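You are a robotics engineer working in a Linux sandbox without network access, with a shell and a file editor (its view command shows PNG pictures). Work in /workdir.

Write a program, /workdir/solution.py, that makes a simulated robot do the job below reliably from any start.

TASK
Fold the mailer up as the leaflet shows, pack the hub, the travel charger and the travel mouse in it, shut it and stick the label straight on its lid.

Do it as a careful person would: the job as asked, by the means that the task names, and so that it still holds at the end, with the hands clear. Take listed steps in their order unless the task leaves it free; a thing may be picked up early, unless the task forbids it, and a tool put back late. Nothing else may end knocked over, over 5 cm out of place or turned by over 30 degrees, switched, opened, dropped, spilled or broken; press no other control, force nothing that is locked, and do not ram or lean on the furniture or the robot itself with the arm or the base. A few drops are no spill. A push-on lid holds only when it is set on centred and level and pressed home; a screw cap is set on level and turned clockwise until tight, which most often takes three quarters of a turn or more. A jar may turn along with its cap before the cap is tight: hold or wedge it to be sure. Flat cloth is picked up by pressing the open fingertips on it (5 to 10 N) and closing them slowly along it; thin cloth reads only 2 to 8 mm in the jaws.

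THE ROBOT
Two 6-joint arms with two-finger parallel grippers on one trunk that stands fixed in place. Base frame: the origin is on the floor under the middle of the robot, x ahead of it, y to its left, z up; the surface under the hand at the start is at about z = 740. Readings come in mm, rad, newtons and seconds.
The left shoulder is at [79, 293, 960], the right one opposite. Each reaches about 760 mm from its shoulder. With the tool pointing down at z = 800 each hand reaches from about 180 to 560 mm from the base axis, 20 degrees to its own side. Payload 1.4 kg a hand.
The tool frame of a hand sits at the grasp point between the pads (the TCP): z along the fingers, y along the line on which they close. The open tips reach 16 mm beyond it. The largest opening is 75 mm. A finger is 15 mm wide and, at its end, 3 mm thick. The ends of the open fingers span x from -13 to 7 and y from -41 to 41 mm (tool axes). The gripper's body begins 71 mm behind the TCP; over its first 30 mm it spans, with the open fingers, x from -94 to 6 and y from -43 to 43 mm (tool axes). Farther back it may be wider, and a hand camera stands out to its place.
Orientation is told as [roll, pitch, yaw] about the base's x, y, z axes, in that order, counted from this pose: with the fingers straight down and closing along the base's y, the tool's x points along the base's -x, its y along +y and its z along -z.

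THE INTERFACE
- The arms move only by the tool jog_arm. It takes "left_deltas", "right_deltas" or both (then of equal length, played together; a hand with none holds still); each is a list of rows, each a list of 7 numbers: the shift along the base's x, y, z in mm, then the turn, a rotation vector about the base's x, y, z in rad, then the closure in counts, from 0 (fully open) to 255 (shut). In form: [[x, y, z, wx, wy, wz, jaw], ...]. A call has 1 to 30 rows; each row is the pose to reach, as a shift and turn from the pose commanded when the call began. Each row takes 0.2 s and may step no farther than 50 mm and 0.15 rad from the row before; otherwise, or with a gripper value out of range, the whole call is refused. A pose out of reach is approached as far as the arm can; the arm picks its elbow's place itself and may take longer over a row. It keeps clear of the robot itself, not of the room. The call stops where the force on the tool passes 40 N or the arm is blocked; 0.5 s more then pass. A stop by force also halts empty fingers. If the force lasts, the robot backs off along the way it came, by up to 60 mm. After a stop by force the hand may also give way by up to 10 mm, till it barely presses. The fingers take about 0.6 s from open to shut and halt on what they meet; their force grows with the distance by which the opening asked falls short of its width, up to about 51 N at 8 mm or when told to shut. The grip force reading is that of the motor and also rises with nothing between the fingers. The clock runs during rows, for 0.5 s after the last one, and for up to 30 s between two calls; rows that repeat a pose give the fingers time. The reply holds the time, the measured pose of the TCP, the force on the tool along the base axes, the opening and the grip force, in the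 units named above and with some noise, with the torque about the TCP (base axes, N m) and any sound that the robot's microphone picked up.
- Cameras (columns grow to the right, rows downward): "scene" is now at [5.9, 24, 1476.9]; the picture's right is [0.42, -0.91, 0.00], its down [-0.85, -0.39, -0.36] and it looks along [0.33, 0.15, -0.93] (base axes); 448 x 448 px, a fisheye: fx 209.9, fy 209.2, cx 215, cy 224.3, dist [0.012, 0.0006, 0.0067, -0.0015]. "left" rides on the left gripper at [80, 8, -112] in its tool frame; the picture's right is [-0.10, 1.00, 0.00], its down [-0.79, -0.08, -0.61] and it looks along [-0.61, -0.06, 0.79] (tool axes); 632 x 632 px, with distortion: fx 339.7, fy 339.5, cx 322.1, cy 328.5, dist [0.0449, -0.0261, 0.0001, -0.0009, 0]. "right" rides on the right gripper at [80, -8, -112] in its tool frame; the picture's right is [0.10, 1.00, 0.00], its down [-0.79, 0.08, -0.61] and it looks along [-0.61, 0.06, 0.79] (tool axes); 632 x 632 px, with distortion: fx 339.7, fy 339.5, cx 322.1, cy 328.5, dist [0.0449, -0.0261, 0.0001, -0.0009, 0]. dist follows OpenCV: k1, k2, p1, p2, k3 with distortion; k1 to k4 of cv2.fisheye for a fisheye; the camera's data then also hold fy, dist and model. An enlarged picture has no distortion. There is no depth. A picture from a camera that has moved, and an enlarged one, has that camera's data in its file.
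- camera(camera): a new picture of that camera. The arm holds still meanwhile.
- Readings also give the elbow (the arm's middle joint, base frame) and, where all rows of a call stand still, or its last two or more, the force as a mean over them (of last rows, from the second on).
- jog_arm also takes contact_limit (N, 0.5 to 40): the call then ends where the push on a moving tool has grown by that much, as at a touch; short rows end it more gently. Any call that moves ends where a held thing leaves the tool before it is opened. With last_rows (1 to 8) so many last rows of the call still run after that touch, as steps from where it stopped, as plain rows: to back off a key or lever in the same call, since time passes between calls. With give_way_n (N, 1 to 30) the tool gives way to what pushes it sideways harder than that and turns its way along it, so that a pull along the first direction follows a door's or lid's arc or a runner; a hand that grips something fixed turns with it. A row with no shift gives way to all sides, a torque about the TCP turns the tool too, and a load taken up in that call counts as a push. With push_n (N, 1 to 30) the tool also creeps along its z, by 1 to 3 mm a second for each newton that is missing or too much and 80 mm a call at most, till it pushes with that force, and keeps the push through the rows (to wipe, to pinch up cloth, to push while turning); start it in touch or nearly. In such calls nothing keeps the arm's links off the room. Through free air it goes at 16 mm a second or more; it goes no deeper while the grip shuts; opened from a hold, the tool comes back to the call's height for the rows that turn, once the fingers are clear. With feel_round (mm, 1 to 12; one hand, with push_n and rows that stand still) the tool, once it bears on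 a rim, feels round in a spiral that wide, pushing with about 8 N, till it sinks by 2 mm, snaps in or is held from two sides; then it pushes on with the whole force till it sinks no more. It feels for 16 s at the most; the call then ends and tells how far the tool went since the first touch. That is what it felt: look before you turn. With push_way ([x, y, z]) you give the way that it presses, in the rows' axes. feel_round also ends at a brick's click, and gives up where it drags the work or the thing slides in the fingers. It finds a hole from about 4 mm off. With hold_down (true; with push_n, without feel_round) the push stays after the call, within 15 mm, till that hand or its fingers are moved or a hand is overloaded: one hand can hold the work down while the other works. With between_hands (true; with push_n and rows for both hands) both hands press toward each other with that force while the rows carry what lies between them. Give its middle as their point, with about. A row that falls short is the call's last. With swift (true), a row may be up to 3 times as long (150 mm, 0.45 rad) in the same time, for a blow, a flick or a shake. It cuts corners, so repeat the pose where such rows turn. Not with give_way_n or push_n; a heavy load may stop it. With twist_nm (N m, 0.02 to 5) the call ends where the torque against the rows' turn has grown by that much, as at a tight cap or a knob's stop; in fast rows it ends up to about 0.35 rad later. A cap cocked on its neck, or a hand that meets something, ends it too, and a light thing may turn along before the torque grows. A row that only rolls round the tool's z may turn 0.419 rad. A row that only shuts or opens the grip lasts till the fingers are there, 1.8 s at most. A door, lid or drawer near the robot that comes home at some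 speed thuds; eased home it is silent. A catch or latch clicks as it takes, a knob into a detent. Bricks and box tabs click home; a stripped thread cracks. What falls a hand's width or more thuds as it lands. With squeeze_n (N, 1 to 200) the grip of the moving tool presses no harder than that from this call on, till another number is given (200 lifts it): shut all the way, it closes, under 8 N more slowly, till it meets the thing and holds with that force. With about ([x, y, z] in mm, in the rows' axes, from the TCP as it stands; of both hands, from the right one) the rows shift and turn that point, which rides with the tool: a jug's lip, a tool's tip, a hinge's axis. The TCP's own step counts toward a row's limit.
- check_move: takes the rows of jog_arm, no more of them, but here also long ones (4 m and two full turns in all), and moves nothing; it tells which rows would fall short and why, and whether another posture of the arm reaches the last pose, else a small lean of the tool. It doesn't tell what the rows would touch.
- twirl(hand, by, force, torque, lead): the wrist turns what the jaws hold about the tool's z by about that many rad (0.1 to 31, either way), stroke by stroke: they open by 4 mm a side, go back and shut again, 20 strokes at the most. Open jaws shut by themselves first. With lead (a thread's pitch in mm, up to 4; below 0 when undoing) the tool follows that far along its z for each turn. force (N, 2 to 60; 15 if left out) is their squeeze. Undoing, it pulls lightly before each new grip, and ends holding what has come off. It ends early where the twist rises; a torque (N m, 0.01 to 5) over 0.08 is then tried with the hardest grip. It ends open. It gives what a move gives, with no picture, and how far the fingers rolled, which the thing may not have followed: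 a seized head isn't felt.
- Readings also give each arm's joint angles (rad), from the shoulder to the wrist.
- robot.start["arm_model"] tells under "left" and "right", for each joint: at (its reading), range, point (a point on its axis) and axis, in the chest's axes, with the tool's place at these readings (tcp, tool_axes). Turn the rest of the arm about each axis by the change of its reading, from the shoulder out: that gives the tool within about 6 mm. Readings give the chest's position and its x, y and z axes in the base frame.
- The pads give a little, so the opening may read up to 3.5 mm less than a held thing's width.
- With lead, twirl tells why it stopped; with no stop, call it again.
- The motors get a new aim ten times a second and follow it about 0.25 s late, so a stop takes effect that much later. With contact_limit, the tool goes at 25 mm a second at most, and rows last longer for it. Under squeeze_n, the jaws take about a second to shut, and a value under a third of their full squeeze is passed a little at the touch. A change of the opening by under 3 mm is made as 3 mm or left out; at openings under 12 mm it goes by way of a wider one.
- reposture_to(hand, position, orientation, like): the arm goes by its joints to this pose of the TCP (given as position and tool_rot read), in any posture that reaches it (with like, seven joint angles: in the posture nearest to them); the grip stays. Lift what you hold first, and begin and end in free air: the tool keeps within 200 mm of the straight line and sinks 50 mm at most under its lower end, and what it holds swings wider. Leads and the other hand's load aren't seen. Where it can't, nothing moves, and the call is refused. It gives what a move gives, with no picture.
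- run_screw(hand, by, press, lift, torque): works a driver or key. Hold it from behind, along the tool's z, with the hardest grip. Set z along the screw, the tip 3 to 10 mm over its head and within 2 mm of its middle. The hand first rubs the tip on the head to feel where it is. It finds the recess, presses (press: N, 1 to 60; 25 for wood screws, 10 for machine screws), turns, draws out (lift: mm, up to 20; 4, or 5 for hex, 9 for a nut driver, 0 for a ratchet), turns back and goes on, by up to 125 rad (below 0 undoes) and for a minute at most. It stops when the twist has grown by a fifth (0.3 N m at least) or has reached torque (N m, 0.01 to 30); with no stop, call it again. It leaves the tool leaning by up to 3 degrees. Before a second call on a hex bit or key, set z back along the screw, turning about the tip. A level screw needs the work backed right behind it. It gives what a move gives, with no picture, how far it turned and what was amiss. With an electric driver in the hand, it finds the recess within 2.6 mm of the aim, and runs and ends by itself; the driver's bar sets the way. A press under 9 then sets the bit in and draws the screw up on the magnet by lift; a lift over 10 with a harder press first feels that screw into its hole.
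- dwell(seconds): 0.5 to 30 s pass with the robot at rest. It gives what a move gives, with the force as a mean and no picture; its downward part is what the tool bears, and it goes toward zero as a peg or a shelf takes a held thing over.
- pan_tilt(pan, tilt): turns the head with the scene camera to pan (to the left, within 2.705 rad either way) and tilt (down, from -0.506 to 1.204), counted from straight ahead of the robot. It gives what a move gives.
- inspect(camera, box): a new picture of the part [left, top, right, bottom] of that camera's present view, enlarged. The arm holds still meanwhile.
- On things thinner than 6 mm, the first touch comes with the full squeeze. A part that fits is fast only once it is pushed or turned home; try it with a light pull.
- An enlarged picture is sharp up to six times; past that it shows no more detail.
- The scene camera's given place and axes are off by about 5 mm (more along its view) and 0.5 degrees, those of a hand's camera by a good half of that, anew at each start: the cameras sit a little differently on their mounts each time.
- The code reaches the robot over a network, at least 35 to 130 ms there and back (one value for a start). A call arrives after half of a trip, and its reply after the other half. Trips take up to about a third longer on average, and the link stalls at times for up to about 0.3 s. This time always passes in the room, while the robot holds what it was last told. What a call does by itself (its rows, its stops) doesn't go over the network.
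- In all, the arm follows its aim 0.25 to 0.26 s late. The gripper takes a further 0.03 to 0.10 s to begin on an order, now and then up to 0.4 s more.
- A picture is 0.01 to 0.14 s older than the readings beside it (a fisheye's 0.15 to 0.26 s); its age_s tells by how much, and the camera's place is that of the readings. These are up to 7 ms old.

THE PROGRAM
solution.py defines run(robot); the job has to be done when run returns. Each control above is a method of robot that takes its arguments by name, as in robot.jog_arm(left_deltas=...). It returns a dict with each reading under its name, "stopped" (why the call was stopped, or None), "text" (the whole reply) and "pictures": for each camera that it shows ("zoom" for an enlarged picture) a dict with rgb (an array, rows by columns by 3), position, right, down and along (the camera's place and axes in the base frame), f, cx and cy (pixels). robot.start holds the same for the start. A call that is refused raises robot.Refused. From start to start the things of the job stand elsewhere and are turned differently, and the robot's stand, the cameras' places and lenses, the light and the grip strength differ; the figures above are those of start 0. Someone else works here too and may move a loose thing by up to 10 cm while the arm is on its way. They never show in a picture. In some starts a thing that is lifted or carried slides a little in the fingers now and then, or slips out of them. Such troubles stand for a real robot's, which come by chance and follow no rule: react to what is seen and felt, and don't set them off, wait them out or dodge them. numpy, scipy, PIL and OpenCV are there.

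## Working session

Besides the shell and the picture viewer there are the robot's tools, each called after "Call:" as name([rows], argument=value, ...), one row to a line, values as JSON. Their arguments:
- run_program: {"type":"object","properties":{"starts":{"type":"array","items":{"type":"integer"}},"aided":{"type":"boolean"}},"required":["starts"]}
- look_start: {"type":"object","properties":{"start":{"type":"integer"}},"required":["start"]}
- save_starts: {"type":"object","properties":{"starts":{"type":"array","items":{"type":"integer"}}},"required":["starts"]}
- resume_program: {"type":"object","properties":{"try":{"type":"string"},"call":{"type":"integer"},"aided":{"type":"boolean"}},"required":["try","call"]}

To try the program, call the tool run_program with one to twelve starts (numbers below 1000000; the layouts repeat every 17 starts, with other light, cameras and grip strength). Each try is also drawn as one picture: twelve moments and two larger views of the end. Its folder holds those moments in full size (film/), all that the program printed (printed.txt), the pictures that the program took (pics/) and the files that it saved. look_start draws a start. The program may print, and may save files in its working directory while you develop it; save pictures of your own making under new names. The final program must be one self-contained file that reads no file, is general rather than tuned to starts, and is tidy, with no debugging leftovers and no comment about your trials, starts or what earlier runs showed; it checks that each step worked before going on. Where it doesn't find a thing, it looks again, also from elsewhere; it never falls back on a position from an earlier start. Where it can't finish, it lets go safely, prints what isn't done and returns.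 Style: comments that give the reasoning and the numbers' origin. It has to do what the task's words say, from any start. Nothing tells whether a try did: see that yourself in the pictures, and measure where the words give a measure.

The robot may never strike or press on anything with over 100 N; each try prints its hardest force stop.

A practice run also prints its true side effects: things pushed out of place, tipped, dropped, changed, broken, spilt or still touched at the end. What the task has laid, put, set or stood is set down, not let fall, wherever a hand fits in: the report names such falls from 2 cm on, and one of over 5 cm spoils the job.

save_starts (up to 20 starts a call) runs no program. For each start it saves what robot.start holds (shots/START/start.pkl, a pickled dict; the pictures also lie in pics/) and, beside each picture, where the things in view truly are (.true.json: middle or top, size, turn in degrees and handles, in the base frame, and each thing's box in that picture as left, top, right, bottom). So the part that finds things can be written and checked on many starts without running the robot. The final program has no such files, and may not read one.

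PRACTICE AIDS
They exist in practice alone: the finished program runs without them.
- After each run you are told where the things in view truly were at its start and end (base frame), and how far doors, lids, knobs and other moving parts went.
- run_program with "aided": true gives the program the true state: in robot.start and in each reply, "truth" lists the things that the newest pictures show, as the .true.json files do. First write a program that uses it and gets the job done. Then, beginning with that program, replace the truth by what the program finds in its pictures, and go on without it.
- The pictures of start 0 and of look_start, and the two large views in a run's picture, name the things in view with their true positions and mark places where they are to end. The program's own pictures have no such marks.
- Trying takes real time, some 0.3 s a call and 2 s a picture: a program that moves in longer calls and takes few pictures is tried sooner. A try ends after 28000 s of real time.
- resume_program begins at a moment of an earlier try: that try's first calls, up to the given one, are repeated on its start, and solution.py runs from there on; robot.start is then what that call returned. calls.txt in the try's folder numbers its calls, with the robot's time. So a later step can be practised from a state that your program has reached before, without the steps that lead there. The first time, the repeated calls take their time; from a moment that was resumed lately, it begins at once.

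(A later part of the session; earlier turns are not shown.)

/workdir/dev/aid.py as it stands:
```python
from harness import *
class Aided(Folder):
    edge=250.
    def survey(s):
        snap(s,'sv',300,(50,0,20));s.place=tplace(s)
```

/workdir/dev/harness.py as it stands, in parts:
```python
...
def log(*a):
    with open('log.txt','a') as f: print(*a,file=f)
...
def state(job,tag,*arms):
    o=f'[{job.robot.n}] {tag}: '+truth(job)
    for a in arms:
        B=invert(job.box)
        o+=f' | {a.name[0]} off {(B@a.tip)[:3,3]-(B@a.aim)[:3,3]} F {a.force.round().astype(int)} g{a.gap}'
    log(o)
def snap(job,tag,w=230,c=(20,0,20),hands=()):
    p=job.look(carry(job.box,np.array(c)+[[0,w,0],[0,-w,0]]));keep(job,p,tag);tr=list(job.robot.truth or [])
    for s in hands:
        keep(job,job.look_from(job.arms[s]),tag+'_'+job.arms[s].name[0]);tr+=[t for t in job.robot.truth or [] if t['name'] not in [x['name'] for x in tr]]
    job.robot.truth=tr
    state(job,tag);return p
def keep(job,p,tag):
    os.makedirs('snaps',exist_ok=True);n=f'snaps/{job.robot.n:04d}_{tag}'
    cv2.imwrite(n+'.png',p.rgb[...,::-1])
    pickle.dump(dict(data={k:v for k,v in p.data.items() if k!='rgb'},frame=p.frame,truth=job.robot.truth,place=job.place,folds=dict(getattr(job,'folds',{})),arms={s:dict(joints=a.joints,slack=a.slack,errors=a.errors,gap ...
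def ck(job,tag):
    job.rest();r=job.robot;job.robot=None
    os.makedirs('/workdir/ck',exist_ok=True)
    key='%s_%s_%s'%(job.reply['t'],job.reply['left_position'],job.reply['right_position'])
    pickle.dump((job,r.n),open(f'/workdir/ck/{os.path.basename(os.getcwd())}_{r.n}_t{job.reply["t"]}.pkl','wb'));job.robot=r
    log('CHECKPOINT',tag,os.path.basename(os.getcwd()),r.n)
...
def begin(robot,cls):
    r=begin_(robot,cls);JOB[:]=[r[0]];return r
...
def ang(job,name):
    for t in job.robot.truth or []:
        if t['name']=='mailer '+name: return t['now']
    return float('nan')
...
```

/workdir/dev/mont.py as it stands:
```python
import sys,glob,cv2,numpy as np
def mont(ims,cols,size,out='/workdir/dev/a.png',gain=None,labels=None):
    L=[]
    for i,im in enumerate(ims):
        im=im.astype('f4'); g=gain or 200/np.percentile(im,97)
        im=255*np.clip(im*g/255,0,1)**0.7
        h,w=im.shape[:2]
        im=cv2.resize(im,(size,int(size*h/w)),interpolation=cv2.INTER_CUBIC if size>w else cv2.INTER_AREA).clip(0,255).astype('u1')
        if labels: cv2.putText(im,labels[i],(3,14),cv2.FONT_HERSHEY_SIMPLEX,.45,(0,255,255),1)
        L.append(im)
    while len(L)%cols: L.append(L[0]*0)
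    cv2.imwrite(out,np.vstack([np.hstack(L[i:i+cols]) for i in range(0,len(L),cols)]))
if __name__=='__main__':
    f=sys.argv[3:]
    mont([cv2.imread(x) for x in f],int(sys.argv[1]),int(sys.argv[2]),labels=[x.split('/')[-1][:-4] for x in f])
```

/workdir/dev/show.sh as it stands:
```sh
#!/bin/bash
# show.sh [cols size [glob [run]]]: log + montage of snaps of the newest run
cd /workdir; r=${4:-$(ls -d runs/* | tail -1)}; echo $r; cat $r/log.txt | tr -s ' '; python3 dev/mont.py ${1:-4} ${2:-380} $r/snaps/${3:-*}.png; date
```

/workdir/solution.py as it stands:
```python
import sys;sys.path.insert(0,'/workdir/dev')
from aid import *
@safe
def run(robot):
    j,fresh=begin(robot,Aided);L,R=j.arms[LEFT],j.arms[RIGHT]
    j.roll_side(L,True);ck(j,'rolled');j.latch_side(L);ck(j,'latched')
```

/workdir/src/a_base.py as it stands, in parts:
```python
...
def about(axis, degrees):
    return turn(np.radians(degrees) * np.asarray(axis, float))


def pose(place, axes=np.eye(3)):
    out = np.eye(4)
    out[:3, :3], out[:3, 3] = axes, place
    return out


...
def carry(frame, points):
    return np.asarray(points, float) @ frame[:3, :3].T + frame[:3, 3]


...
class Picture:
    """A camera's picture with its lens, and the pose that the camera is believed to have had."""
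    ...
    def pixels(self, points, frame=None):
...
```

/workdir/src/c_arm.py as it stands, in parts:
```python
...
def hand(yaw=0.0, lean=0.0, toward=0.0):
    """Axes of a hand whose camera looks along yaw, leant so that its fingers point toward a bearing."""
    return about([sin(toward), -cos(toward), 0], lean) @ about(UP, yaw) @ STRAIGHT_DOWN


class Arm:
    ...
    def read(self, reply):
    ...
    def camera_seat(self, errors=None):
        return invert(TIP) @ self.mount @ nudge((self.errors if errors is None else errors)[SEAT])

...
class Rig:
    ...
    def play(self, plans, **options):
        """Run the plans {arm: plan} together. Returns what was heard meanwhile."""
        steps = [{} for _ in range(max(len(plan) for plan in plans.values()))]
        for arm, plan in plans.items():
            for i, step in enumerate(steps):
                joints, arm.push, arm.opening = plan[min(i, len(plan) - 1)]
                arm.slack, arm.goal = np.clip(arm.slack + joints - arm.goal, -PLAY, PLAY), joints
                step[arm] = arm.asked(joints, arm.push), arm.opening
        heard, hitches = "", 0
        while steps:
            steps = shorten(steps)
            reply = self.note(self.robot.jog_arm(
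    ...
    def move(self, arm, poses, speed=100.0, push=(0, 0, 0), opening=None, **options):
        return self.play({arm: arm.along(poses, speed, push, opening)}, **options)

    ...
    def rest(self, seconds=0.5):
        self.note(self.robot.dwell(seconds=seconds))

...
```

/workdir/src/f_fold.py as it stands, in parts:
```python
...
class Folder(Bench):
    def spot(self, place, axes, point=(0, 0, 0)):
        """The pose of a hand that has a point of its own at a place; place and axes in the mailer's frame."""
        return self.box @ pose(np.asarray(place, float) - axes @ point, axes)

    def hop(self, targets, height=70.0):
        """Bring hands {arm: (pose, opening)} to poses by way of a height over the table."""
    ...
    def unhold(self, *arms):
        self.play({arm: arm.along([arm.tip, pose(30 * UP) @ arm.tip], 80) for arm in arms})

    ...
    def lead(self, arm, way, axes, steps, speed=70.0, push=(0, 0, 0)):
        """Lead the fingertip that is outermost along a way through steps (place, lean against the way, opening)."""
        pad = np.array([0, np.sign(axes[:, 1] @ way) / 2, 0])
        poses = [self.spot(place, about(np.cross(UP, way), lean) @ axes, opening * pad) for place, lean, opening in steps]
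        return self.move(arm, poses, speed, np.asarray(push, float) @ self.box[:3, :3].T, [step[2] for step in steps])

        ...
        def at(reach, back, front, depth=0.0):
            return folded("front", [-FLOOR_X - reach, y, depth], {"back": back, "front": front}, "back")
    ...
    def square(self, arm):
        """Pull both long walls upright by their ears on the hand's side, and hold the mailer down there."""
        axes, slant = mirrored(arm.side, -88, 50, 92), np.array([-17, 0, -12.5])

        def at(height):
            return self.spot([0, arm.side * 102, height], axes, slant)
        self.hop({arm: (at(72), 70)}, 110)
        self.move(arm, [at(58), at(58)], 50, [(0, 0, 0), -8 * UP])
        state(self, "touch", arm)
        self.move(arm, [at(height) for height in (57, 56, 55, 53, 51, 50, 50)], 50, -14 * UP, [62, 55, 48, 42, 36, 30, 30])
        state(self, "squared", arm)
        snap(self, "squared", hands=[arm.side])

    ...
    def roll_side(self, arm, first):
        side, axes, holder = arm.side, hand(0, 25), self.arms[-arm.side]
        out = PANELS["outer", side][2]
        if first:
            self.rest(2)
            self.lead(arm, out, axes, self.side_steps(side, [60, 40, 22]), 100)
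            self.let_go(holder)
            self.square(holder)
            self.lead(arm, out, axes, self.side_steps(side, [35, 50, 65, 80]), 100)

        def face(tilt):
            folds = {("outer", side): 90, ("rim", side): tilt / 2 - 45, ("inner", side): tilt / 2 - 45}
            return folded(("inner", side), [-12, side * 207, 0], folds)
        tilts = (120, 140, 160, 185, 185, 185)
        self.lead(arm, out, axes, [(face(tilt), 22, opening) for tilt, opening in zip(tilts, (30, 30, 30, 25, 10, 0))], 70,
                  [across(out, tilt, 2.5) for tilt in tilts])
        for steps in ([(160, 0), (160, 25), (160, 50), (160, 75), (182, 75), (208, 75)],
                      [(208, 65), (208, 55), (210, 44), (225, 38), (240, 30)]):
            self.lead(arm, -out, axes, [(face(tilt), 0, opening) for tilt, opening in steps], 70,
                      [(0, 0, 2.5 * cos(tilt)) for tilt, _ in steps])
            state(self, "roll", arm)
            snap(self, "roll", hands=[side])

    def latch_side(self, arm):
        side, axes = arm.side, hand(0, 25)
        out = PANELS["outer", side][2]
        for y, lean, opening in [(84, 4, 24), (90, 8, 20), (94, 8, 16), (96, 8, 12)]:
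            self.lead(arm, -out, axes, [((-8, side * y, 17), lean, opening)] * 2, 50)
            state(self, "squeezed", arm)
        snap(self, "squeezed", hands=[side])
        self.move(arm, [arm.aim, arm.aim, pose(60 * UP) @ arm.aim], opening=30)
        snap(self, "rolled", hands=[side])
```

Call:
resume_program(try="045_start1", call=158, aided=true)

```text
start 1: the program ran to its end; ended at 346 s after 31 calls; force stops 0; side effects: kit box left side is still touched; kit box left inner is still touched; kit box right front ear is still touched; picture: runs/046_start1/film.png
truly, at the start (base frame, mm): mailer middle [419.0, 37.0, 741.0], turned -91.0 degrees; hub middle [558.0, 265.0, 748.0], turned -106.0 degrees; mailer inside top [423.0, 37.0, 743.0], turned -91.0 degrees; travel charger middle [346.0, -248.0, 751.0], turned -26.0 degrees; travel mouse middle [473.0, 427.0, 752.0], turned -119.0 degrees; label middle [657.0, -173.0, 815.0], turned -52.0 degrees; mailer right front ear middle [333.0, -86.0, 741.0], turned to -0.0 degrees (shut 90.0, open 0.0); mailer right wall top middle [416.0, -127.0, 741.0], turned to 0.0 degrees (shut 90.0, open 0.0); mailer right outer wall middle [417.0, -95.0, 741.0], turned to -0.0 degrees (shut 90.0, open 0.0); mailer right inner wall middle [416.0, -158.0, 741.0], turned to 0.0 degrees (shut 90.0, open 0.0); mailer left front ear middle [337.0, 163.0, 741.0], turned to -0.0 degrees (shut 90.0, open 0.0); mailer front wall middle [334.0, 39.0, 741.0], turned to 0.0 degrees (shut 90.0, open 0.0); mailer left outer wall middle [421.0, 169.0, 741.0], turned to -0.0 degrees (shut 90.0, open 0.0); mailer left wall top middle [421.0, 201.0, 741.0], turned to 0.0 degrees (shut 90.0, open 0.0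); mailer left inner wall middle [421.0, 232.0, 741.0], turned to 0.0 degrees (shut 90.0, open 0.0); mailer right back ear middle [500.0, -89.0, 741.0], turned to 0.0 degrees (shut 90.0, open 0.0)
truly, at the end (base frame, mm): mailer middle [356.0, -11.0, 762.0], turned -90.0 degrees; hub middle [558.0, 265.0, 748.0], turned -106.0 degrees; mailer inside top [360.0, -11.0, 763.0], turned -90.0 degrees; travel charger middle [345.0, -291.0, 751.0], turned 3.0 degrees; travel mouse middle [473.0, 427.0, 752.0], turned -119.0 degrees; label middle [657.0, -165.0, 815.0], turned -57.0 degrees; mailer left wall top middle [356.0, 80.0, 839.0], turned to 54.9 degrees (shut 90.0, open 0.0); mailer left inner wall middle [356.0, 63.0, 816.0], turned to 87.9 degrees (shut 90.0, open 0.0); mailer left front ear middle [321.0, 82.0, 810.0], turned to 88.9 degrees (shut 90.0, open 0.0); mailer left outer wall middle [356.0, 87.0, 809.0], turned to 86.7 degrees (shut 90.0, open 0.0); mailer right front ear middle [321.0, -118.0, 772.0], turned to 82.0 degrees (shut 90.0, open 0.0); mailer right back ear middle [392.0, -120.0, 772.0], turned to 76.6 degrees (shut 90.0, open 0.0); mailer right outer wall middle [356.0, -141.0, 742.0], turned to 9.2 degrees (shut 90.0, open 0.0); mailer right wall top middle [356.0, -173.0, 742.0], turned to 0.8 degrees (shut 90.0, open 0.0); mailer right lid wing middle [422.0, -142.0, 852.0], turned to 0.0 degrees (shut 90.0, open 0.0); mailer right inner wall middle [356.0, -204.0, 742.0], turned to 0.9 degrees (shut 90.0, open 0.0)
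truly, parts that move: mailer right front ear turns from 90 (shut) to 0 (open) degrees: -0 at the start, -0 to 97.3 on the way, 82 at the end; mailer right wall top turns from 90 (shut) to 0 (open) degrees: 0 at the start, 0 to 0.9 on the way, 0.8 at the end; mailer right outer wall turns from 90 (shut) to 0 (open) degrees: -0 at the start, -0 to 9.2 on the way, 9.2 at the end; mailer right inner wall turns from 90 (shut) to 0 (open) degrees: 0 at the start, 0 to 1 on the way, 0.9 at the end; mailer left front ear turns from 90 (shut) to 0 (open) degrees: -0 at the start, -0.9 to 149.9 on the way, 88.9 at the end; mailer front wall turns from 90 (shut) to 0 (open) degrees: 0 at the start, 0 to 92.4 on the way, 82.7 at the end; mailer left outer wall turns from 90 (shut) to 0 (open) degrees: -0 at the start, -0 to 90.5 on the way, 86.7 at the end; mailer left wall top turns from 90 (shut) to 0 (open) degrees: 0 at the start, -0.2 to 75.2 on the way, 54.9 at the end
```

```bash
cd /workdir && dev/show.sh 5 330 '*_[lr]'
```

```text
runs/046_start1
RESUMED /workdir/ck/045_start1_158_t303.0.pkl 303.0
[165] touch: box 357,-28,741 h1 B~74 F=78 LBe=83 LFe=88 Lo=43 Lt=1 RBe=81 RFe=93 | r off [ 0.4 -1.3 -4.2] F [0 1 8] g69.4
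[166] squared: box 357,-28,741 h1 B~85 F=92 LBe=83 LFe=88 Lo=42 Lt=1 RBe=80 RFe=92 | r off [-0.6 -3.1 -7. ] F [ 2 -4 14] g29.9
[168] squared: box 357,-28,741 h1 B~85 F=92 LBe=83 LFe=88 Li=1 Lo=42 Lt=1 RBe=80 RFe=92
[171] roll: box 357,-28,741 h1 B~84 LBe=88 LFe=89 Li=62 Lo=81 Lt=60 RBe=81 RFe=94 | l off [-1.1 -0.8 -0.6] F [-2 1 5] g74.9
[173] roll: box 357,-28,741 h1 B~84 LBe=88 LFe=89 Li=62 Lo=81 Lt=60 RBe=81 RFe=94
[174] roll: box 357,-28,741 h1 B~84 F=91 LBe=89 LFe=90 Li=75 Lo=89 Lt=75 RBe=80 RFe=94 | l off [0.5 0.1 0.6] F [-1 -1 4] g30.4
[176] roll: box 357,-28,741 h1 B~84 F=91 LBe=89 LFe=90 Li=75 Lo=89 Lt=75 RBe=80 RFe=94
CHECKPOINT rolled 046_start1 177
[178] squeezed: box 357,-29,741 h1 B~84 F=92 LBe=89 LFe=90 Li=89 Lo=89 Lt=75 RBe=80 RFe=95 | l off [ 0.6 -1.5 -0.7] F [-1 -1 2] g24.7
[179] squeezed: box 357,-29,742 h1 B~84 F=92 LBe=89 LFe=90 Li=100 Lo=89 Lt=73 RBe=81 RFe=95 | l off [ 0.2 -2.3 -1.2] F [-1 2 2] g19.2
 # 180 stopped in row 2 (left hand): the held thing left the tool; the commanded pose is now the measured one
[182] squeezed: box 357,-28,742 h0 B~83 F=83 LBe=90 LFe=90 Li=108 Lo=90 Lt=68 RBe=80 RFe=91 | l off [ 0.5 -1.4 -2. ] F [-2 2 0] g16.1
[183] squeezed: box 358,-34,743 h0 TILT 1 B~83 F=83 LBe=90 LFe=90 Li=115 Lo=90 Lt=64 RBe=83 RFe=97 | l off [ 1.3 -8. 0.1] F [-2 4 8] g9.9
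[185] squeezed: box 358,-34,743 h0 TILT 1 B~83 F=83 LBe=90 LFe=90 Li=115 Lo=90 Lt=64 RBe=83 RFe=97
[188] rolled: box 356,-11,762 h0 TILT 11 B~82 LBe=89 LFe=89 Li=88 Lo=87 Lt=55 RBe=77 RFe=82 Ro=9
CHECKPOINT latched 046_start1 189
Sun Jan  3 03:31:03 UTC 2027
```

View /workdir/dev/a.png

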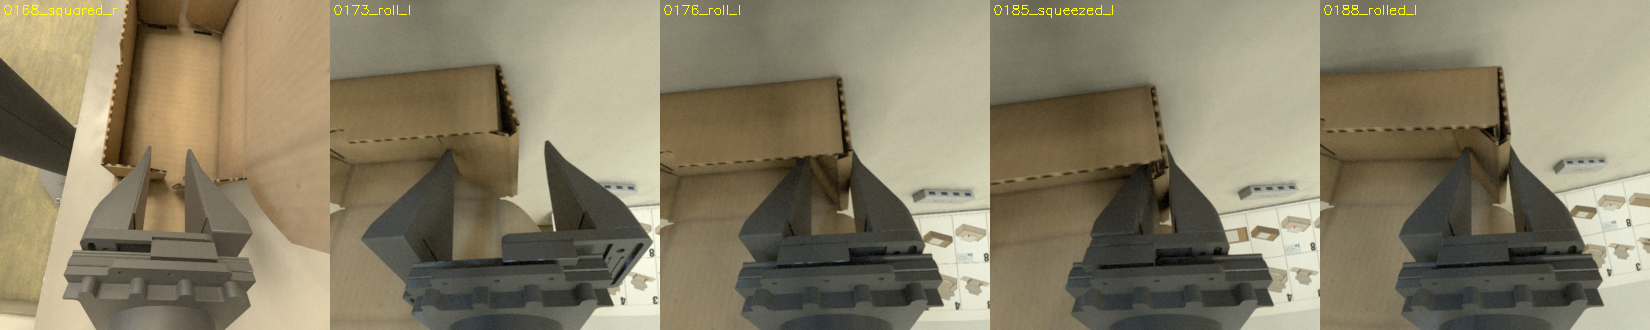

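```bash
cd /workdir && python3 - <<'E'
s=open('src/c_arm.py').read()
s=s.replace('''        steps = [{} for _ in range(max(len(plan) for plan in plans.values()))]
''','''        plans = {arm: plans.get(arm, [(arm.goal, arm.push, arm.opening)]) for arm in self.arms.values()}
        steps = [{} for _ in range(max(len(plan) for plan in plans.values()))]
''')
open('src/c_arm.py','w').write(s)
s=open('src/f_fold.py').read()
a=s.index('    def latch_side')
s=s[:a]+'''    def latch_side(self, arm):
        side, axes = arm.side, hand(0, 25)
        out = PANELS["outer", side][2]
        here = self.spot((-8, side * 99.5, 22), axes)
        self.move(arm, [self.spot((-8, side * 93, 22), axes), here, here, here], 50, opening=[22, 14, 0, 0], squeeze_n=10)
        self.rest(1)
        snap(self, "squeezed", hands=[side])
        for force in (8, 16, 24, 30):
            self.move(arm, [here], 50, -force * UP)
            state(self, "pressed", arm)
        snap(self, "squeezed", hands=[side])
        self.move(arm, [arm.tip], 50)
        self.move(arm, [arm.aim] * 3, opening=[14, 20, 40], squeeze_n=200)
        snap(self, "rolled", hands=[side])
'''
open('src/f_fold.py','w').write(s)
E
sed -i 's/j.roll_side(L,True);ck(j,.rolled.);//' solution.py
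```

```text
(no output)
```

Call:
resume_program(try="046_start1", call=177, aided=true)

```text
start 1: the program ran to its end; ended at 349 s after 15 calls; force stops 0; side effects: kit box left inner is still touched; kit box right front ear is still touched; kit box right back ear is still touched; picture: runs/047_start1/film.png
truly, at the start (base frame, mm): mailer middle [419.0, 37.0, 741.0], turned -91.0 degrees; hub middle [558.0, 265.0, 748.0], turned -106.0 degrees; mailer inside top [423.0, 37.0, 743.0], turned -91.0 degrees; travel charger middle [346.0, -248.0, 751.0], turned -26.0 degrees; travel mouse middle [473.0, 427.0, 752.0], turned -119.0 degrees; label middle [657.0, -173.0, 815.0], turned -52.0 degrees; mailer right front ear middle [333.0, -86.0, 741.0], turned to -0.0 degrees (shut 90.0, open 0.0); mailer right wall top middle [416.0, -127.0, 741.0], turned to 0.0 degrees (shut 90.0, open 0.0); mailer right outer wall middle [417.0, -95.0, 741.0], turned to -0.0 degrees (shut 90.0, open 0.0); mailer right inner wall middle [416.0, -158.0, 741.0], turned to 0.0 degrees (shut 90.0, open 0.0); mailer left front ear middle [337.0, 163.0, 741.0], turned to -0.0 degrees (shut 90.0, open 0.0); mailer front wall middle [334.0, 39.0, 741.0], turned to 0.0 degrees (shut 90.0, open 0.0); mailer left outer wall middle [421.0, 169.0, 741.0], turned to -0.0 degrees (shut 90.0, open 0.0); mailer left wall top middle [421.0, 201.0, 741.0], turned to 0.0 degrees (shut 90.0, open 0.0); mailer left inner wall middle [421.0, 232.0, 741.0], turned to 0.0 degrees (shut 90.0, open 0.0); mailer right back ear middle [500.0, -89.0, 741.0], turned to 0.0 degrees (shut 90.0, open 0.0)
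truly, at the end (base frame, mm): mailer middle [357.0, -28.0, 741.0], turned -89.0 degrees; hub middle [558.0, 265.0, 748.0], turned -106.0 degrees; mailer inside top [361.0, -28.0, 743.0], turned -89.0 degrees; travel charger middle [345.0, -290.0, 751.0], turned 3.0 degrees; label middle [657.0, -165.0, 815.0], turned -57.0 degrees; mailer left front ear middle [325.0, 71.0, 768.0], turned to 89.5 degrees (shut 90.0, open 0.0); mailer left outer wall middle [356.0, 76.0, 770.0], turned to 88.5 degrees (shut 90.0, open 0.0); mailer left inner wall middle [356.0, 61.0, 775.0], turned to 97.6 degrees (shut 90.0, open 0.0); mailer left wall top middle [356.0, 73.0, 800.0], turned to 64.4 degrees (shut 90.0, open 0.0); mailer right front ear middle [327.0, -127.0, 768.0], turned to 94.7 degrees (shut 90.0, open 0.0); mailer right back ear middle [393.0, -132.0, 771.0], turned to 80.5 degrees (shut 90.0, open 0.0); mailer left back ear middle [390.0, 72.0, 771.0], turned to 89.3 degrees (shut 90.0, open 0.0); mailer right outer wall middle [359.0, -160.0, 742.0], turned to 0.7 degrees (shut 90.0, open 0.0); mailer right lid wing middle [420.0, -140.0, 854.0], turned to 0.0 degrees (shut 90.0, open 0.0); mailer right wall top middle [359.0, -192.0, 742.0], turned to 0.8 degrees (shut 90.0, open 0.0); mailer front wall middle [301.0, -29.0, 770.0], turned to 91.5 degrees (shut 90.0, open 0.0)
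truly, parts that move: mailer right front ear turns from 90 (shut) to 0 (open) degrees: -0 at the start, -0 to 94.7 on the way, 94.7 at the end; mailer right wall top turns from 90 (shut) to 0 (open) degrees: 0 at the start, 0 to 0.8 on the way, 0.8 at the end; mailer right outer wall turns from 90 (shut) to 0 (open) degrees: -0 at the start, -0 to 0.9 on the way, 0.7 at the end; mailer right inner wall turns from 90 (shut) to 0 (open) degrees: 0 at the start, 0 to 0.9 on the way, 0.9 at the end; mailer left front ear turns from 90 (shut) to 0 (open) degrees: -0 at the start, -0 to 90 on the way, 89.5 at the end; mailer front wall turns from 90 (shut) to 0 (open) degrees: 0 at the start, 0 to 92.4 on the way, 91.5 at the end; mailer left outer wall turns from 90 (shut) to 0 (open) degrees: -0 at the start, -0 to 90 on the way, 88.5 at the end; mailer left wall top turns from 90 (shut) to 0 (open) degrees: 0 at the start, 0 to 75.2 on the way, 64.4 at the end
```

```bash
cd /workdir && dev/show.sh 3 420 '*_[lr]'
```

```text
runs/047_start1
RESUMED /workdir/ck/046_start1_177_t335.0.pkl 335.0
[181] squeezed: box 357,-28,742 h1 B~84 F=92 LBe=90 LFe=90 Li=105 Lo=90 Lt=70 RBe=80 RFe=95
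[182] pressed: box 357,-28,741 h1 B~84 F=92 LBe=90 LFe=90 Li=110 Lo=90 Lt=70 RBe=80 RFe=95 | l off [-1.3 0.5 -3.6] F [0 0 9] g9.1
[183] pressed: box 357,-28,741 h1 B~84 F=92 LBe=90 LFe=90 Li=110 Lo=90 Lt=70 RBe=80 RFe=95 | l off [-2.8 1.4 -6.1] F [-1 1 14] g9.4
[184] pressed: box 357,-28,741 h1 B~84 F=92 LBe=90 LFe=90 Li=110 Lo=90 Lt=70 RBe=80 RFe=95 | l off [-4.5 1.6 -9.4] F [ 2 -1 14] g9.1
[185] pressed: box 357,-28,741 h1 B~84 F=92 LBe=90 LFe=90 Li=110 Lo=90 Lt=70 RBe=80 RFe=95 | l off [ -5.8 1.3 -12.2] F [ 3 -2 14] g9.1
[187] squeezed: box 357,-28,741 h1 B~84 F=92 LBe=90 LFe=90 Li=110 Lo=90 Lt=70 RBe=80 RFe=95
[191] rolled: box 357,-28,741 h1 B~84 F=92 LBe=89 LFe=90 Li=98 Lo=88 Lt=64 RBe=80 RFe=95
CHECKPOINT latched 047_start1 192
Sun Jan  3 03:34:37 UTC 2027
```

View /workdir/dev/a.png

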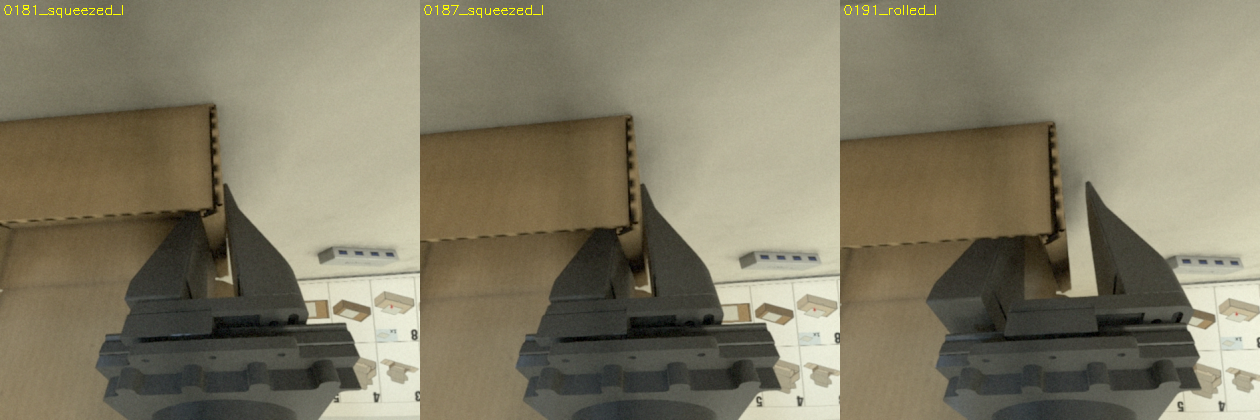

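```bash
cd /workdir && cat >> dev/harness.py <<'E'

def zoomat(job,a,tag,pt,w=50):
    """zoom of a hand camera at a point of the mailer's frame"""
    p=Picture(pickle.load(open('/workdir/shots/1/start.pkl','rb'))['pictures'][a.name],a.tip@a.camera_seat())
    u,v=np.clip(p.pixels(carry(job.box,pt)),w,632-w)
    keep(job,Picture(job.robot.inspect(camera=a.name,box=[int(u-w),int(v-w),int(u+w),int(v+w)])['pictures']['zoom'],p.frame),tag)
def fine(job,side='left'):
    a=[ang(job,side+n) for n in(' outer wall',' wall top',' inner wall')];c=np.cumsum(a)
    log('   fine',a,'tab y %.1f z %.1f'%(FLOOR_Y+[57,7,58]@cos(c),1.4+[57,7,58]@sin(c)))
E
cat > solution.py <<'E'
import sys;sys.path.insert(0,'/workdir/dev')
from aid import *
@safe
def run(robot):
    j,fresh=begin(robot,Aided);L,R=j.arms[LEFT],j.arms[RIGHT];out=np.array([0,1.,0]);axes=hand(0,25)
    def see(t):
        zoomat(j,R,t,(0,96,10),70);state(j,t,L);fine(j)
    see('start')
    j.lead(L,-out,axes,[((0,86,15),3,22),((0,91,13),6,18)],50);see('near')
    for lean in (6,12,18):
        ax=about(np.cross(UP,-out),lean)@axes
        j.move(L,[j.spot((0,96+(8.4+47*sin(lean))/2,13),ax)]*5,50,opening=0,squeeze_n=14);see(f'lean{lean}')
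    j.move(L,[L.aim]*3,opening=[20,26,40],squeeze_n=200);see('open')
E
```

```text
(no output)
```

Call:
resume_program(try="046_start1", call=177, aided=true)

```text
start 1: the program ran to its end; ended at 345 s after 11 calls; force stops 0; side effects: kit box is still touched; kit box right front ear is still touched; kit box right back ear is still touched; picture: runs/048_start1/film.png
truly, at the start (base frame, mm): mailer middle [419.0, 37.0, 741.0], turned -91.0 degrees; hub middle [558.0, 265.0, 748.0], turned -106.0 degrees; mailer inside top [423.0, 37.0, 743.0], turned -91.0 degrees; travel charger middle [346.0, -248.0, 751.0], turned -26.0 degrees; travel mouse middle [473.0, 427.0, 752.0], turned -119.0 degrees; label middle [657.0, -173.0, 815.0], turned -52.0 degrees; mailer right front ear middle [333.0, -86.0, 741.0], turned to -0.0 degrees (shut 90.0, open 0.0); mailer right wall top middle [416.0, -127.0, 741.0], turned to 0.0 degrees (shut 90.0, open 0.0); mailer right outer wall middle [417.0, -95.0, 741.0], turned to -0.0 degrees (shut 90.0, open 0.0); mailer right inner wall middle [416.0, -158.0, 741.0], turned to 0.0 degrees (shut 90.0, open 0.0); mailer left front ear middle [337.0, 163.0, 741.0], turned to -0.0 degrees (shut 90.0, open 0.0); mailer front wall middle [334.0, 39.0, 741.0], turned to 0.0 degrees (shut 90.0, open 0.0); mailer left outer wall middle [421.0, 169.0, 741.0], turned to -0.0 degrees (shut 90.0, open 0.0); mailer left wall top middle [421.0, 201.0, 741.0], turned to 0.0 degrees (shut 90.0, open 0.0); mailer left inner wall middle [421.0, 232.0, 741.0], turned to 0.0 degrees (shut 90.0, open 0.0); mailer right back ear middle [500.0, -89.0, 741.0], turned to 0.0 degrees (shut 90.0, open 0.0)
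truly, at the end (base frame, mm): mailer middle [361.0, -30.0, 741.0], turned -91.0 degrees; hub middle [558.0, 265.0, 748.0], turned -106.0 degrees; mailer inside top [365.0, -30.0, 743.0], turned -91.0 degrees; travel charger middle [345.0, -290.0, 751.0], turned 3.0 degrees; label middle [657.0, -165.0, 815.0], turned -57.0 degrees; mailer left outer wall middle [363.0, 73.0, 770.0], turned to 89.7 degrees (shut 90.0, open 0.0); mailer left front ear middle [332.0, 71.0, 768.0], turned to 89.5 degrees (shut 90.0, open 0.0); mailer left inner wall middle [363.0, 66.0, 772.0], turned to 103.7 degrees (shut 90.0, open 0.0); mailer left wall top middle [363.0, 70.0, 799.0], turned to 75.4 degrees (shut 90.0, open 0.0); mailer right front ear middle [328.0, -126.0, 768.0], turned to 96.5 degrees (shut 90.0, open 0.0); mailer left back ear middle [397.0, 69.0, 771.0], turned to 89.5 degrees (shut 90.0, open 0.0); mailer right back ear middle [393.0, -134.0, 771.0], turned to 81.9 degrees (shut 90.0, open 0.0); mailer right outer wall middle [358.0, -162.0, 742.0], turned to 0.5 degrees (shut 90.0, open 0.0); mailer right lid wing middle [420.0, -144.0, 854.0], turned to 0.0 degrees (shut 90.0, open 0.0); mailer front wall middle [305.0, -29.0, 770.0], turned to 91.4 degrees (shut 90.0, open 0.0); mailer back wall middle [420.0, -31.0, 770.0], turned to 84.5 degrees (shut 90.0, open 0.0)
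truly, parts that move: mailer right front ear turns from 90 (shut) to 0 (open) degrees: -0 at the start, -0 to 96.8 on the way, 96.5 at the end; mailer right wall top turns from 90 (shut) to 0 (open) degrees: 0 at the start, 0 to 0 on the way, 0 at the end; mailer right outer wall turns from 90 (shut) to 0 (open) degrees: -0 at the start, -0 to 0.7 on the way, 0.5 at the end; mailer right inner wall turns from 90 (shut) to 0 (open) degrees: 0 at the start, 0 to 0 on the way, 0 at the end; mailer left front ear turns from 90 (shut) to 0 (open) degrees: -0 at the start, -0 to 92.5 on the way, 89.5 at the end; mailer front wall turns from 90 (shut) to 0 (open) degrees: 0 at the start, 0 to 91.4 on the way, 91.4 at the end; mailer left outer wall turns from 90 (shut) to 0 (open) degrees: -0 at the start, -0 to 90.5 on the way, 89.7 at the end; mailer left wall top turns from 90 (shut) to 0 (open) degrees: 0 at the start, 0 to 75.8 on the way, 75.4 at the end
```

```bash
cd /workdir && dev/show.sh 3 500
```

```text
runs/048_start1
RESUMED /workdir/ck/046_start1_177_t335.0.pkl 335.0
[178] start: box 357,-28,741 h1 B~84 F=91 LBe=89 LFe=90 Li=75 Lo=89 Lt=75 RBe=80 RFe=94 | l off [0.7 0.3 0.4] F [-1 0 4] g30.4
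 fine [88.9, 75.1, 74.7] tab y 67.4 z 10.8
[180] near: box 359,-29,741 h-1 B~84 F=91 LBe=91 LFe=92 Li=98 Lo=90 Lt=73 RBe=81 RFe=96 | l off [-2.8 -2.3 1.8] F [-4 2 15] g18.2
 fine [90.5, 72.8, 97.6] tab y 86.8 z 3.1
[182] lean6: box 359,-30,741 h-1 B~84 F=91 LBe=90 LFe=90 Li=111 Lo=90 Lt=69 RBe=81 RFe=96 | l off [-1.3 -1.9 0. ] F [-4 1 12] g11.2
 fine [90.4, 68.7, 111.3] tab y 96.7 z 2.9
[184] lean12: box 361,-30,742 h-1 B~84 F=91 LBe=90 LFe=90 Li=105 Lo=90 Lt=75 RBe=82 RFe=96 | l off [ 0.2 -4. -0.3] F [-2 4 5] g15.1
 fine [90.4, 75.0, 105.2] tab y 96.6 z 2.2
[186] lean18: box 361,-30,742 h-1 B~84 F=91 LBe=90 LFe=90 Li=104 Lo=90 Lt=76 RBe=82 RFe=97 | l off [ 0.3 -4.5 -0.2] F [-2 5 5] g20.3
 fine [90.5, 75.8, 104.5] tab y 96.7 z 2.1
[188] open: box 361,-30,741 h-1 B=84 F=91 LBe=90 LFe=90 Li=104 Lo=90 Lt=75 RBe=82 RFe=96 | l off [ 1.3 -2.2 -1.5] F [0 0 2] g40.0
 fine [89.7, 75.4, 103.7] tab y 95.5 z 2.2
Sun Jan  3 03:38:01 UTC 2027
```

View /workdir/dev/a.png

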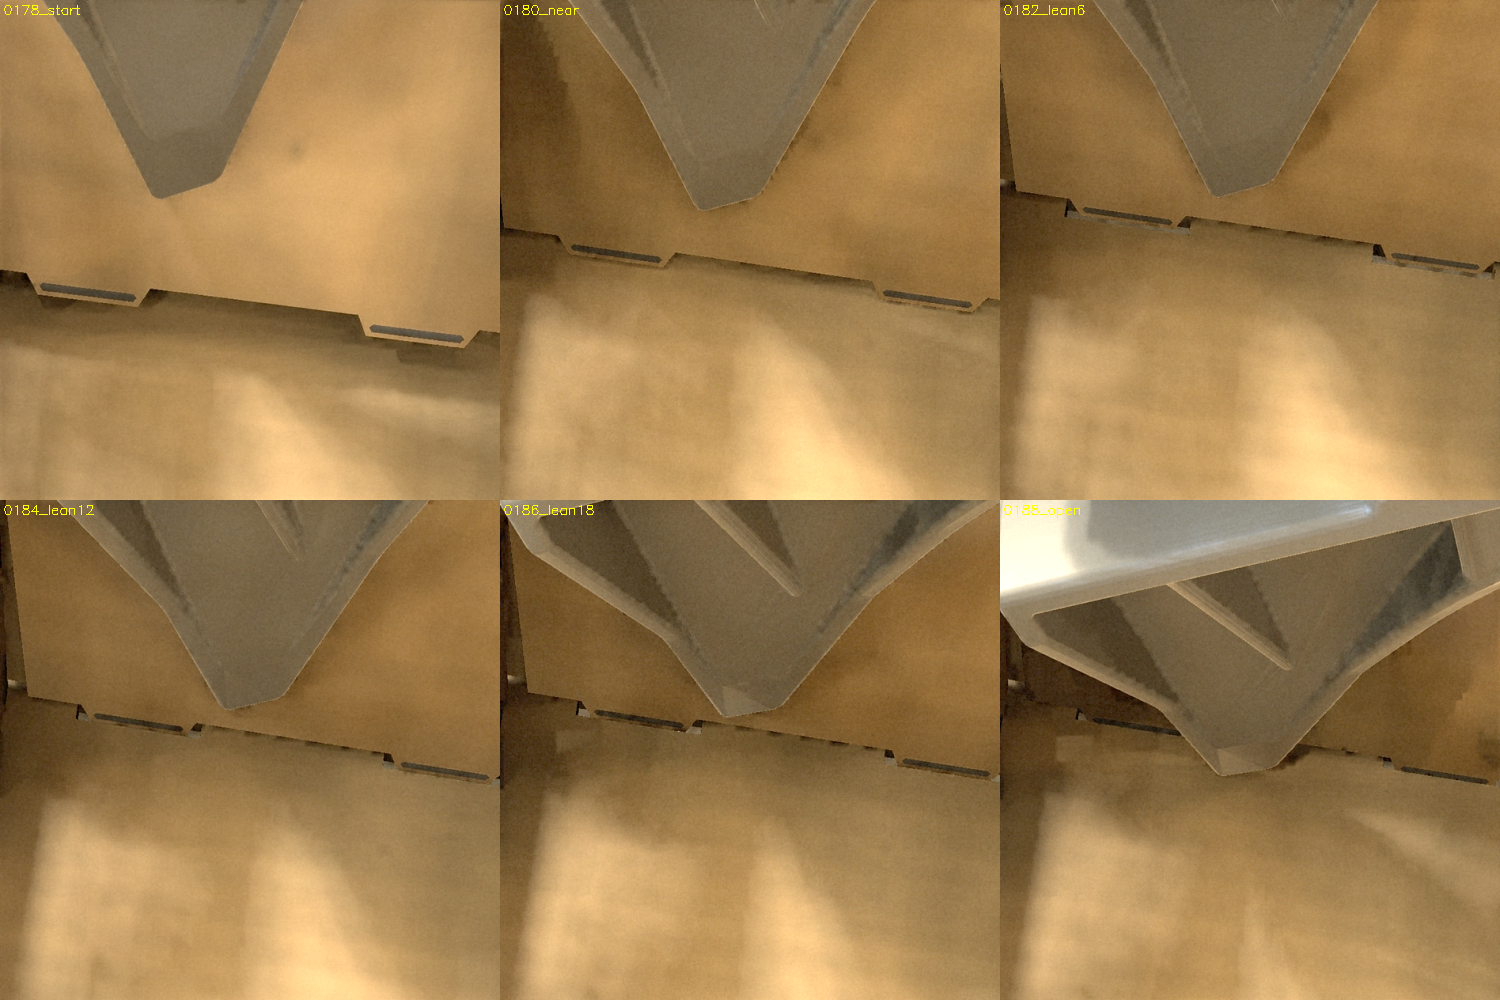

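```bash
cd /workdir
python3 - <<'E'
s=open('src/f_fold.py').read()
a=s.index('        self.hop({arm: (at(72), 70)}');b=s.index('        state(self, "squared"')
s=s[:a]+'''        self.hop({arm: (at(72), 75)}, 110)
        self.move(arm, [at(58), at(58)], 50, [(0, 0, 0), -8 * UP])
        self.move(arm, [at(height) for height in (57, 56, 55, 54, 54)], 50, -11 * UP, [68, 62, 55, 48, 48])
'''+s[b:]
a=s.index('    def latch_side')
s=s[:a]+'''    def latch_side(self, arm):
        side, axes = arm.side, hand(0, 25)
        out = PANELS["outer", side][2]
        self.lead(arm, -out, axes, [((-8, side * 84, 20), 6, 26), ((-6, side * 90, 17), 12, 24)], 50)
        leant = self.spot((-6, side * 105, 15), about(np.cross(out, UP), 15) @ axes)
        self.move(arm, [leant] * 6, 50, -5 * UP, 0, squeeze_n=14)
        snap(self, "squeezed", hands=[side]);state(self, "", arm);fine(self, arm.name)
        self.move(arm, [leant] * 2, opening=34, squeeze_n=200)
        self.move(arm, [self.spot((-6, side * 100, 40), axes), self.spot((-6, side * 100, 78), axes)])
        snap(self, "caught", hands=[side]);fine(self, arm.name)
        rim = self.spot((0, side * 97.5, 62), axes)
        self.hop({arm: (pose(8 * UP) @ rim, 4)})
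        self.move(arm, [rim] * 4, 30, [(0, 0, 0)] + [-18 * UP] * 3)
        snap(self, "pressed", hands=[side]);state(self, "", arm);fine(self, arm.name)
        self.unhold(arm)
        snap(self, "latched", hands=[side]);fine(self, arm.name)
'''
s=s.replace('''            state(self, "roll", arm)
            snap(self, "roll", hands=[side])
''','''        snap(self, "roll", hands=[side])
''')
open('src/f_fold.py','w').write(s)
E
cat > solution.py <<'E'
import sys;sys.path.insert(0,'/workdir/dev')
from aid import *
@safe
def run(robot):
    j,fresh=begin(robot,Aided);L,R=j.arms[LEFT],j.arms[RIGHT]
    j.roll_side(L,True);ck(j,'rolled');j.latch_side(L);ck(j,'latched')
    j.unhold(R);snap(j,'free',hands=[LEFT]);fine(j);ck(j,'free')
E
```

```text
(no output)
```

Call:
resume_program(try="045_start1", call=158, aided=true)

```text
start 1: the program ran to its end; ended at 353 s after 38 calls; force stops 0; side effects: none; picture: runs/049_start1/film.png
truly, at the start (base frame, mm): mailer middle [419.0, 37.0, 741.0], turned -91.0 degrees; hub middle [558.0, 265.0, 748.0], turned -106.0 degrees; mailer inside top [423.0, 37.0, 743.0], turned -91.0 degrees; travel charger middle [346.0, -248.0, 751.0], turned -26.0 degrees; travel mouse middle [473.0, 427.0, 752.0], turned -119.0 degrees; label middle [657.0, -173.0, 815.0], turned -52.0 degrees; mailer right front ear middle [333.0, -86.0, 741.0], turned to -0.0 degrees (shut 90.0, open 0.0); mailer right wall top middle [416.0, -127.0, 741.0], turned to 0.0 degrees (shut 90.0, open 0.0); mailer right outer wall middle [417.0, -95.0, 741.0], turned to -0.0 degrees (shut 90.0, open 0.0); mailer right inner wall middle [416.0, -158.0, 741.0], turned to 0.0 degrees (shut 90.0, open 0.0); mailer left front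 ear middle [337.0, 163.0, 741.0], turned to -0.0 degrees (shut 90.0, open 0.0); mailer front wall middle [334.0, 39.0, 741.0], turned to 0.0 degrees (shut 90.0, open 0.0); mailer left outer wall middle [421.0, 169.0, 741.0], turned to -0.0 degrees (shut 90.0, open 0.0); mailer left wall top middle [421.0, 201.0, 741.0], turned to 0.0 degrees (shut 90.0, open 0.0); mailer left inner wall middle [421.0, 232.0, 741.0], turned to 0.0 degrees (shut 90.0, open 0.0); mailer right back ear middle [500.0, -89.0, 741.0], turned to 0.0 degrees (shut 90.0, open 0.0)
truly, at the end (base frame, mm): mailer middle [358.0, -26.0, 741.0], turned -89.0 degrees; hub middle [558.0, 265.0, 748.0], turned -106.0 degrees; mailer inside top [362.0, -26.0, 743.0], turned -89.0 degrees; travel charger middle [345.0, -290.0, 751.0], turned 3.0 degrees; label middle [657.0, -165.0, 815.0], turned -57.0 degrees; mailer left inner wall middle [357.0, 88.0, 806.0], turned to 66.3 degrees (shut 90.0, open 0.0); mailer right front ear middle [321.0, -128.0, 773.0], turned to 87.6 degrees (shut 90.0, open 0.0); mailer left front ear middle [319.0, 74.0, 773.0], turned to 88.1 degrees (shut 90.0, open 0.0); mailer left wall top middle [356.0, 113.0, 790.0], turned to 35.3 degrees (shut 90.0, open 0.0); mailer right lid wing middle [428.0, -139.0, 854.0], turned to 0.0 degrees (shut 90.0, open 0.0); mailer right back ear middle [396.0, -131.0, 772.0], turned to 78.0 degrees (shut 90.0, open 0.0); mailer left lid wing middle [425.0, 87.0, 854.0], turned to 0.2 degrees (shut 90.0, open 0.0); mailer left back ear middle [393.0, 77.0, 772.0], turned to 82.9 degrees (shut 90.0, open 0.0); mailer left outer wall middle [357.0, 95.0, 764.0], turned to 51.6 degrees (shut 90.0, open 0.0); mailer right outer wall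 middle [359.0, -158.0, 742.0], turned to 0.9 degrees (shut 90.0, open 0.0); mailer lid middle [426.0, -26.0, 853.0], turned to 6.6 degrees (shut 90.0, open 0.0)
truly, parts that move: mailer right front ear turns from 90 (shut) to 0 (open) degrees: -0 at the start, -0 to 91 on the way, 87.6 at the end; mailer right wall top turns from 90 (shut) to 0 (open) degrees: 0 at the start, 0 to 0.8 on the way, 0.8 at the end; mailer right outer wall turns from 90 (shut) to 0 (open) degrees: -0 at the start, -0 to 1 on the way, 0.9 at the end; mailer right inner wall turns from 90 (shut) to 0 (open) degrees: 0 at the start, 0 to 0.9 on the way, 0.9 at the end; mailer left front ear turns from 90 (shut) to 0 (open) degrees: -0 at the start, -0 to 91 on the way, 88.1 at the end; mailer front wall turns from 90 (shut) to 0 (open) degrees: 0 at the start, 0 to 91.5 on the way, 91.5 at the end; mailer left outer wall turns from 90 (shut) to 0 (open) degrees: -0 at the start, -0 to 90.4 on the way, 51.6 at the end; mailer left wall top turns from 90 (shut) to 0 (open) degrees: 0 at the start, 0 to 67.5 on the way, 35.3 at the end
```

```bash
cd /workdir && dev/show.sh 4 380 '*_[lr]'
```

```text
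runs/049_start1
RESUMED /workdir/ck/045_start1_158_t303.0.pkl 303.0
[166] squared: box 358,-28,741 h1 B~76 F=90 LBe=83 LFe=88 Li=1 Lo=43 Lt=1 RBe=80 RFe=90 | r off [-1.8 -2.6 -5.3] F [ 1 -2 12] g47.6
[168] squared: box 358,-28,741 h1 B~76 F=90 LBe=83 LFe=88 Li=1 Lo=43 Lt=1 RBe=80 RFe=90
[174] roll: box 358,-27,741 h1 B~78 F=91 LBe=93 LFe=91 Li=95 Lo=90 Lt=55 RBe=79 RFe=89
CHECKPOINT rolled 049_start1 175
[179] squeezed: box 359,-27,741 h0 B~81 F=92 LBe=90 LFe=90 Li=120 Lo=90 Lt=60 RBe=79 RFe=89
[179] : box 359,-27,741 h0 B~81 F=92 LBe=90 LFe=90 Li=120 Lo=90 Lt=60 RBe=79 RFe=89 | l off [-1.1 0.5 0.2] F [-3 1 15] g18.2
 fine [90.4, 59.6, 119.9] tab y 96.6 z 3.9
[183] caught: box 358,-26,742 h1 B~81 LBe=83 LFe=88 Li=69 Lo=60 Lt=36 RBe=78 RFe=87 Ro=1
 fine [60.4, 36.4, 69.2] tab y 74.2 z 71.9
[188] pressed: box 358,-26,741 h1 B~83 LBe=107 LFe=89 Li=80 Lo=62 Lt=38 RBe=77 RFe=86 Ro=1
[188] : box 358,-26,741 h1 B~83 LBe=107 LFe=89 Li=80 Lo=62 Lt=38 RBe=77 RFe=86 Ro=1 | l off [ -2. -10.2 -3.1] F [-2 -3 18] g4.4
 fine [62.5, 37.5, 79.8] tab y 70.3 z 59.1
[191] latched: box 358,-26,741 h1 B~83 LBe=83 LFe=89 Li=66 Lo=52 Lt=35 RBe=77 RFe=86 Ro=1
 fine [51.7, 35.3, 66.3] tab y 87.1 z 79.2
CHECKPOINT latched 049_start1 192
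[195] free: box 358,-26,741 h1 B~81 LBe=83 LFe=88 Li=66 Lo=52 Lt=35 RBe=78 RFe=88 lid=7
 fine [51.6, 35.3, 66.3] tab y 87.2 z 79.2
CHECKPOINT free 049_start1 196
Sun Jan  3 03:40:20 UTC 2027
```

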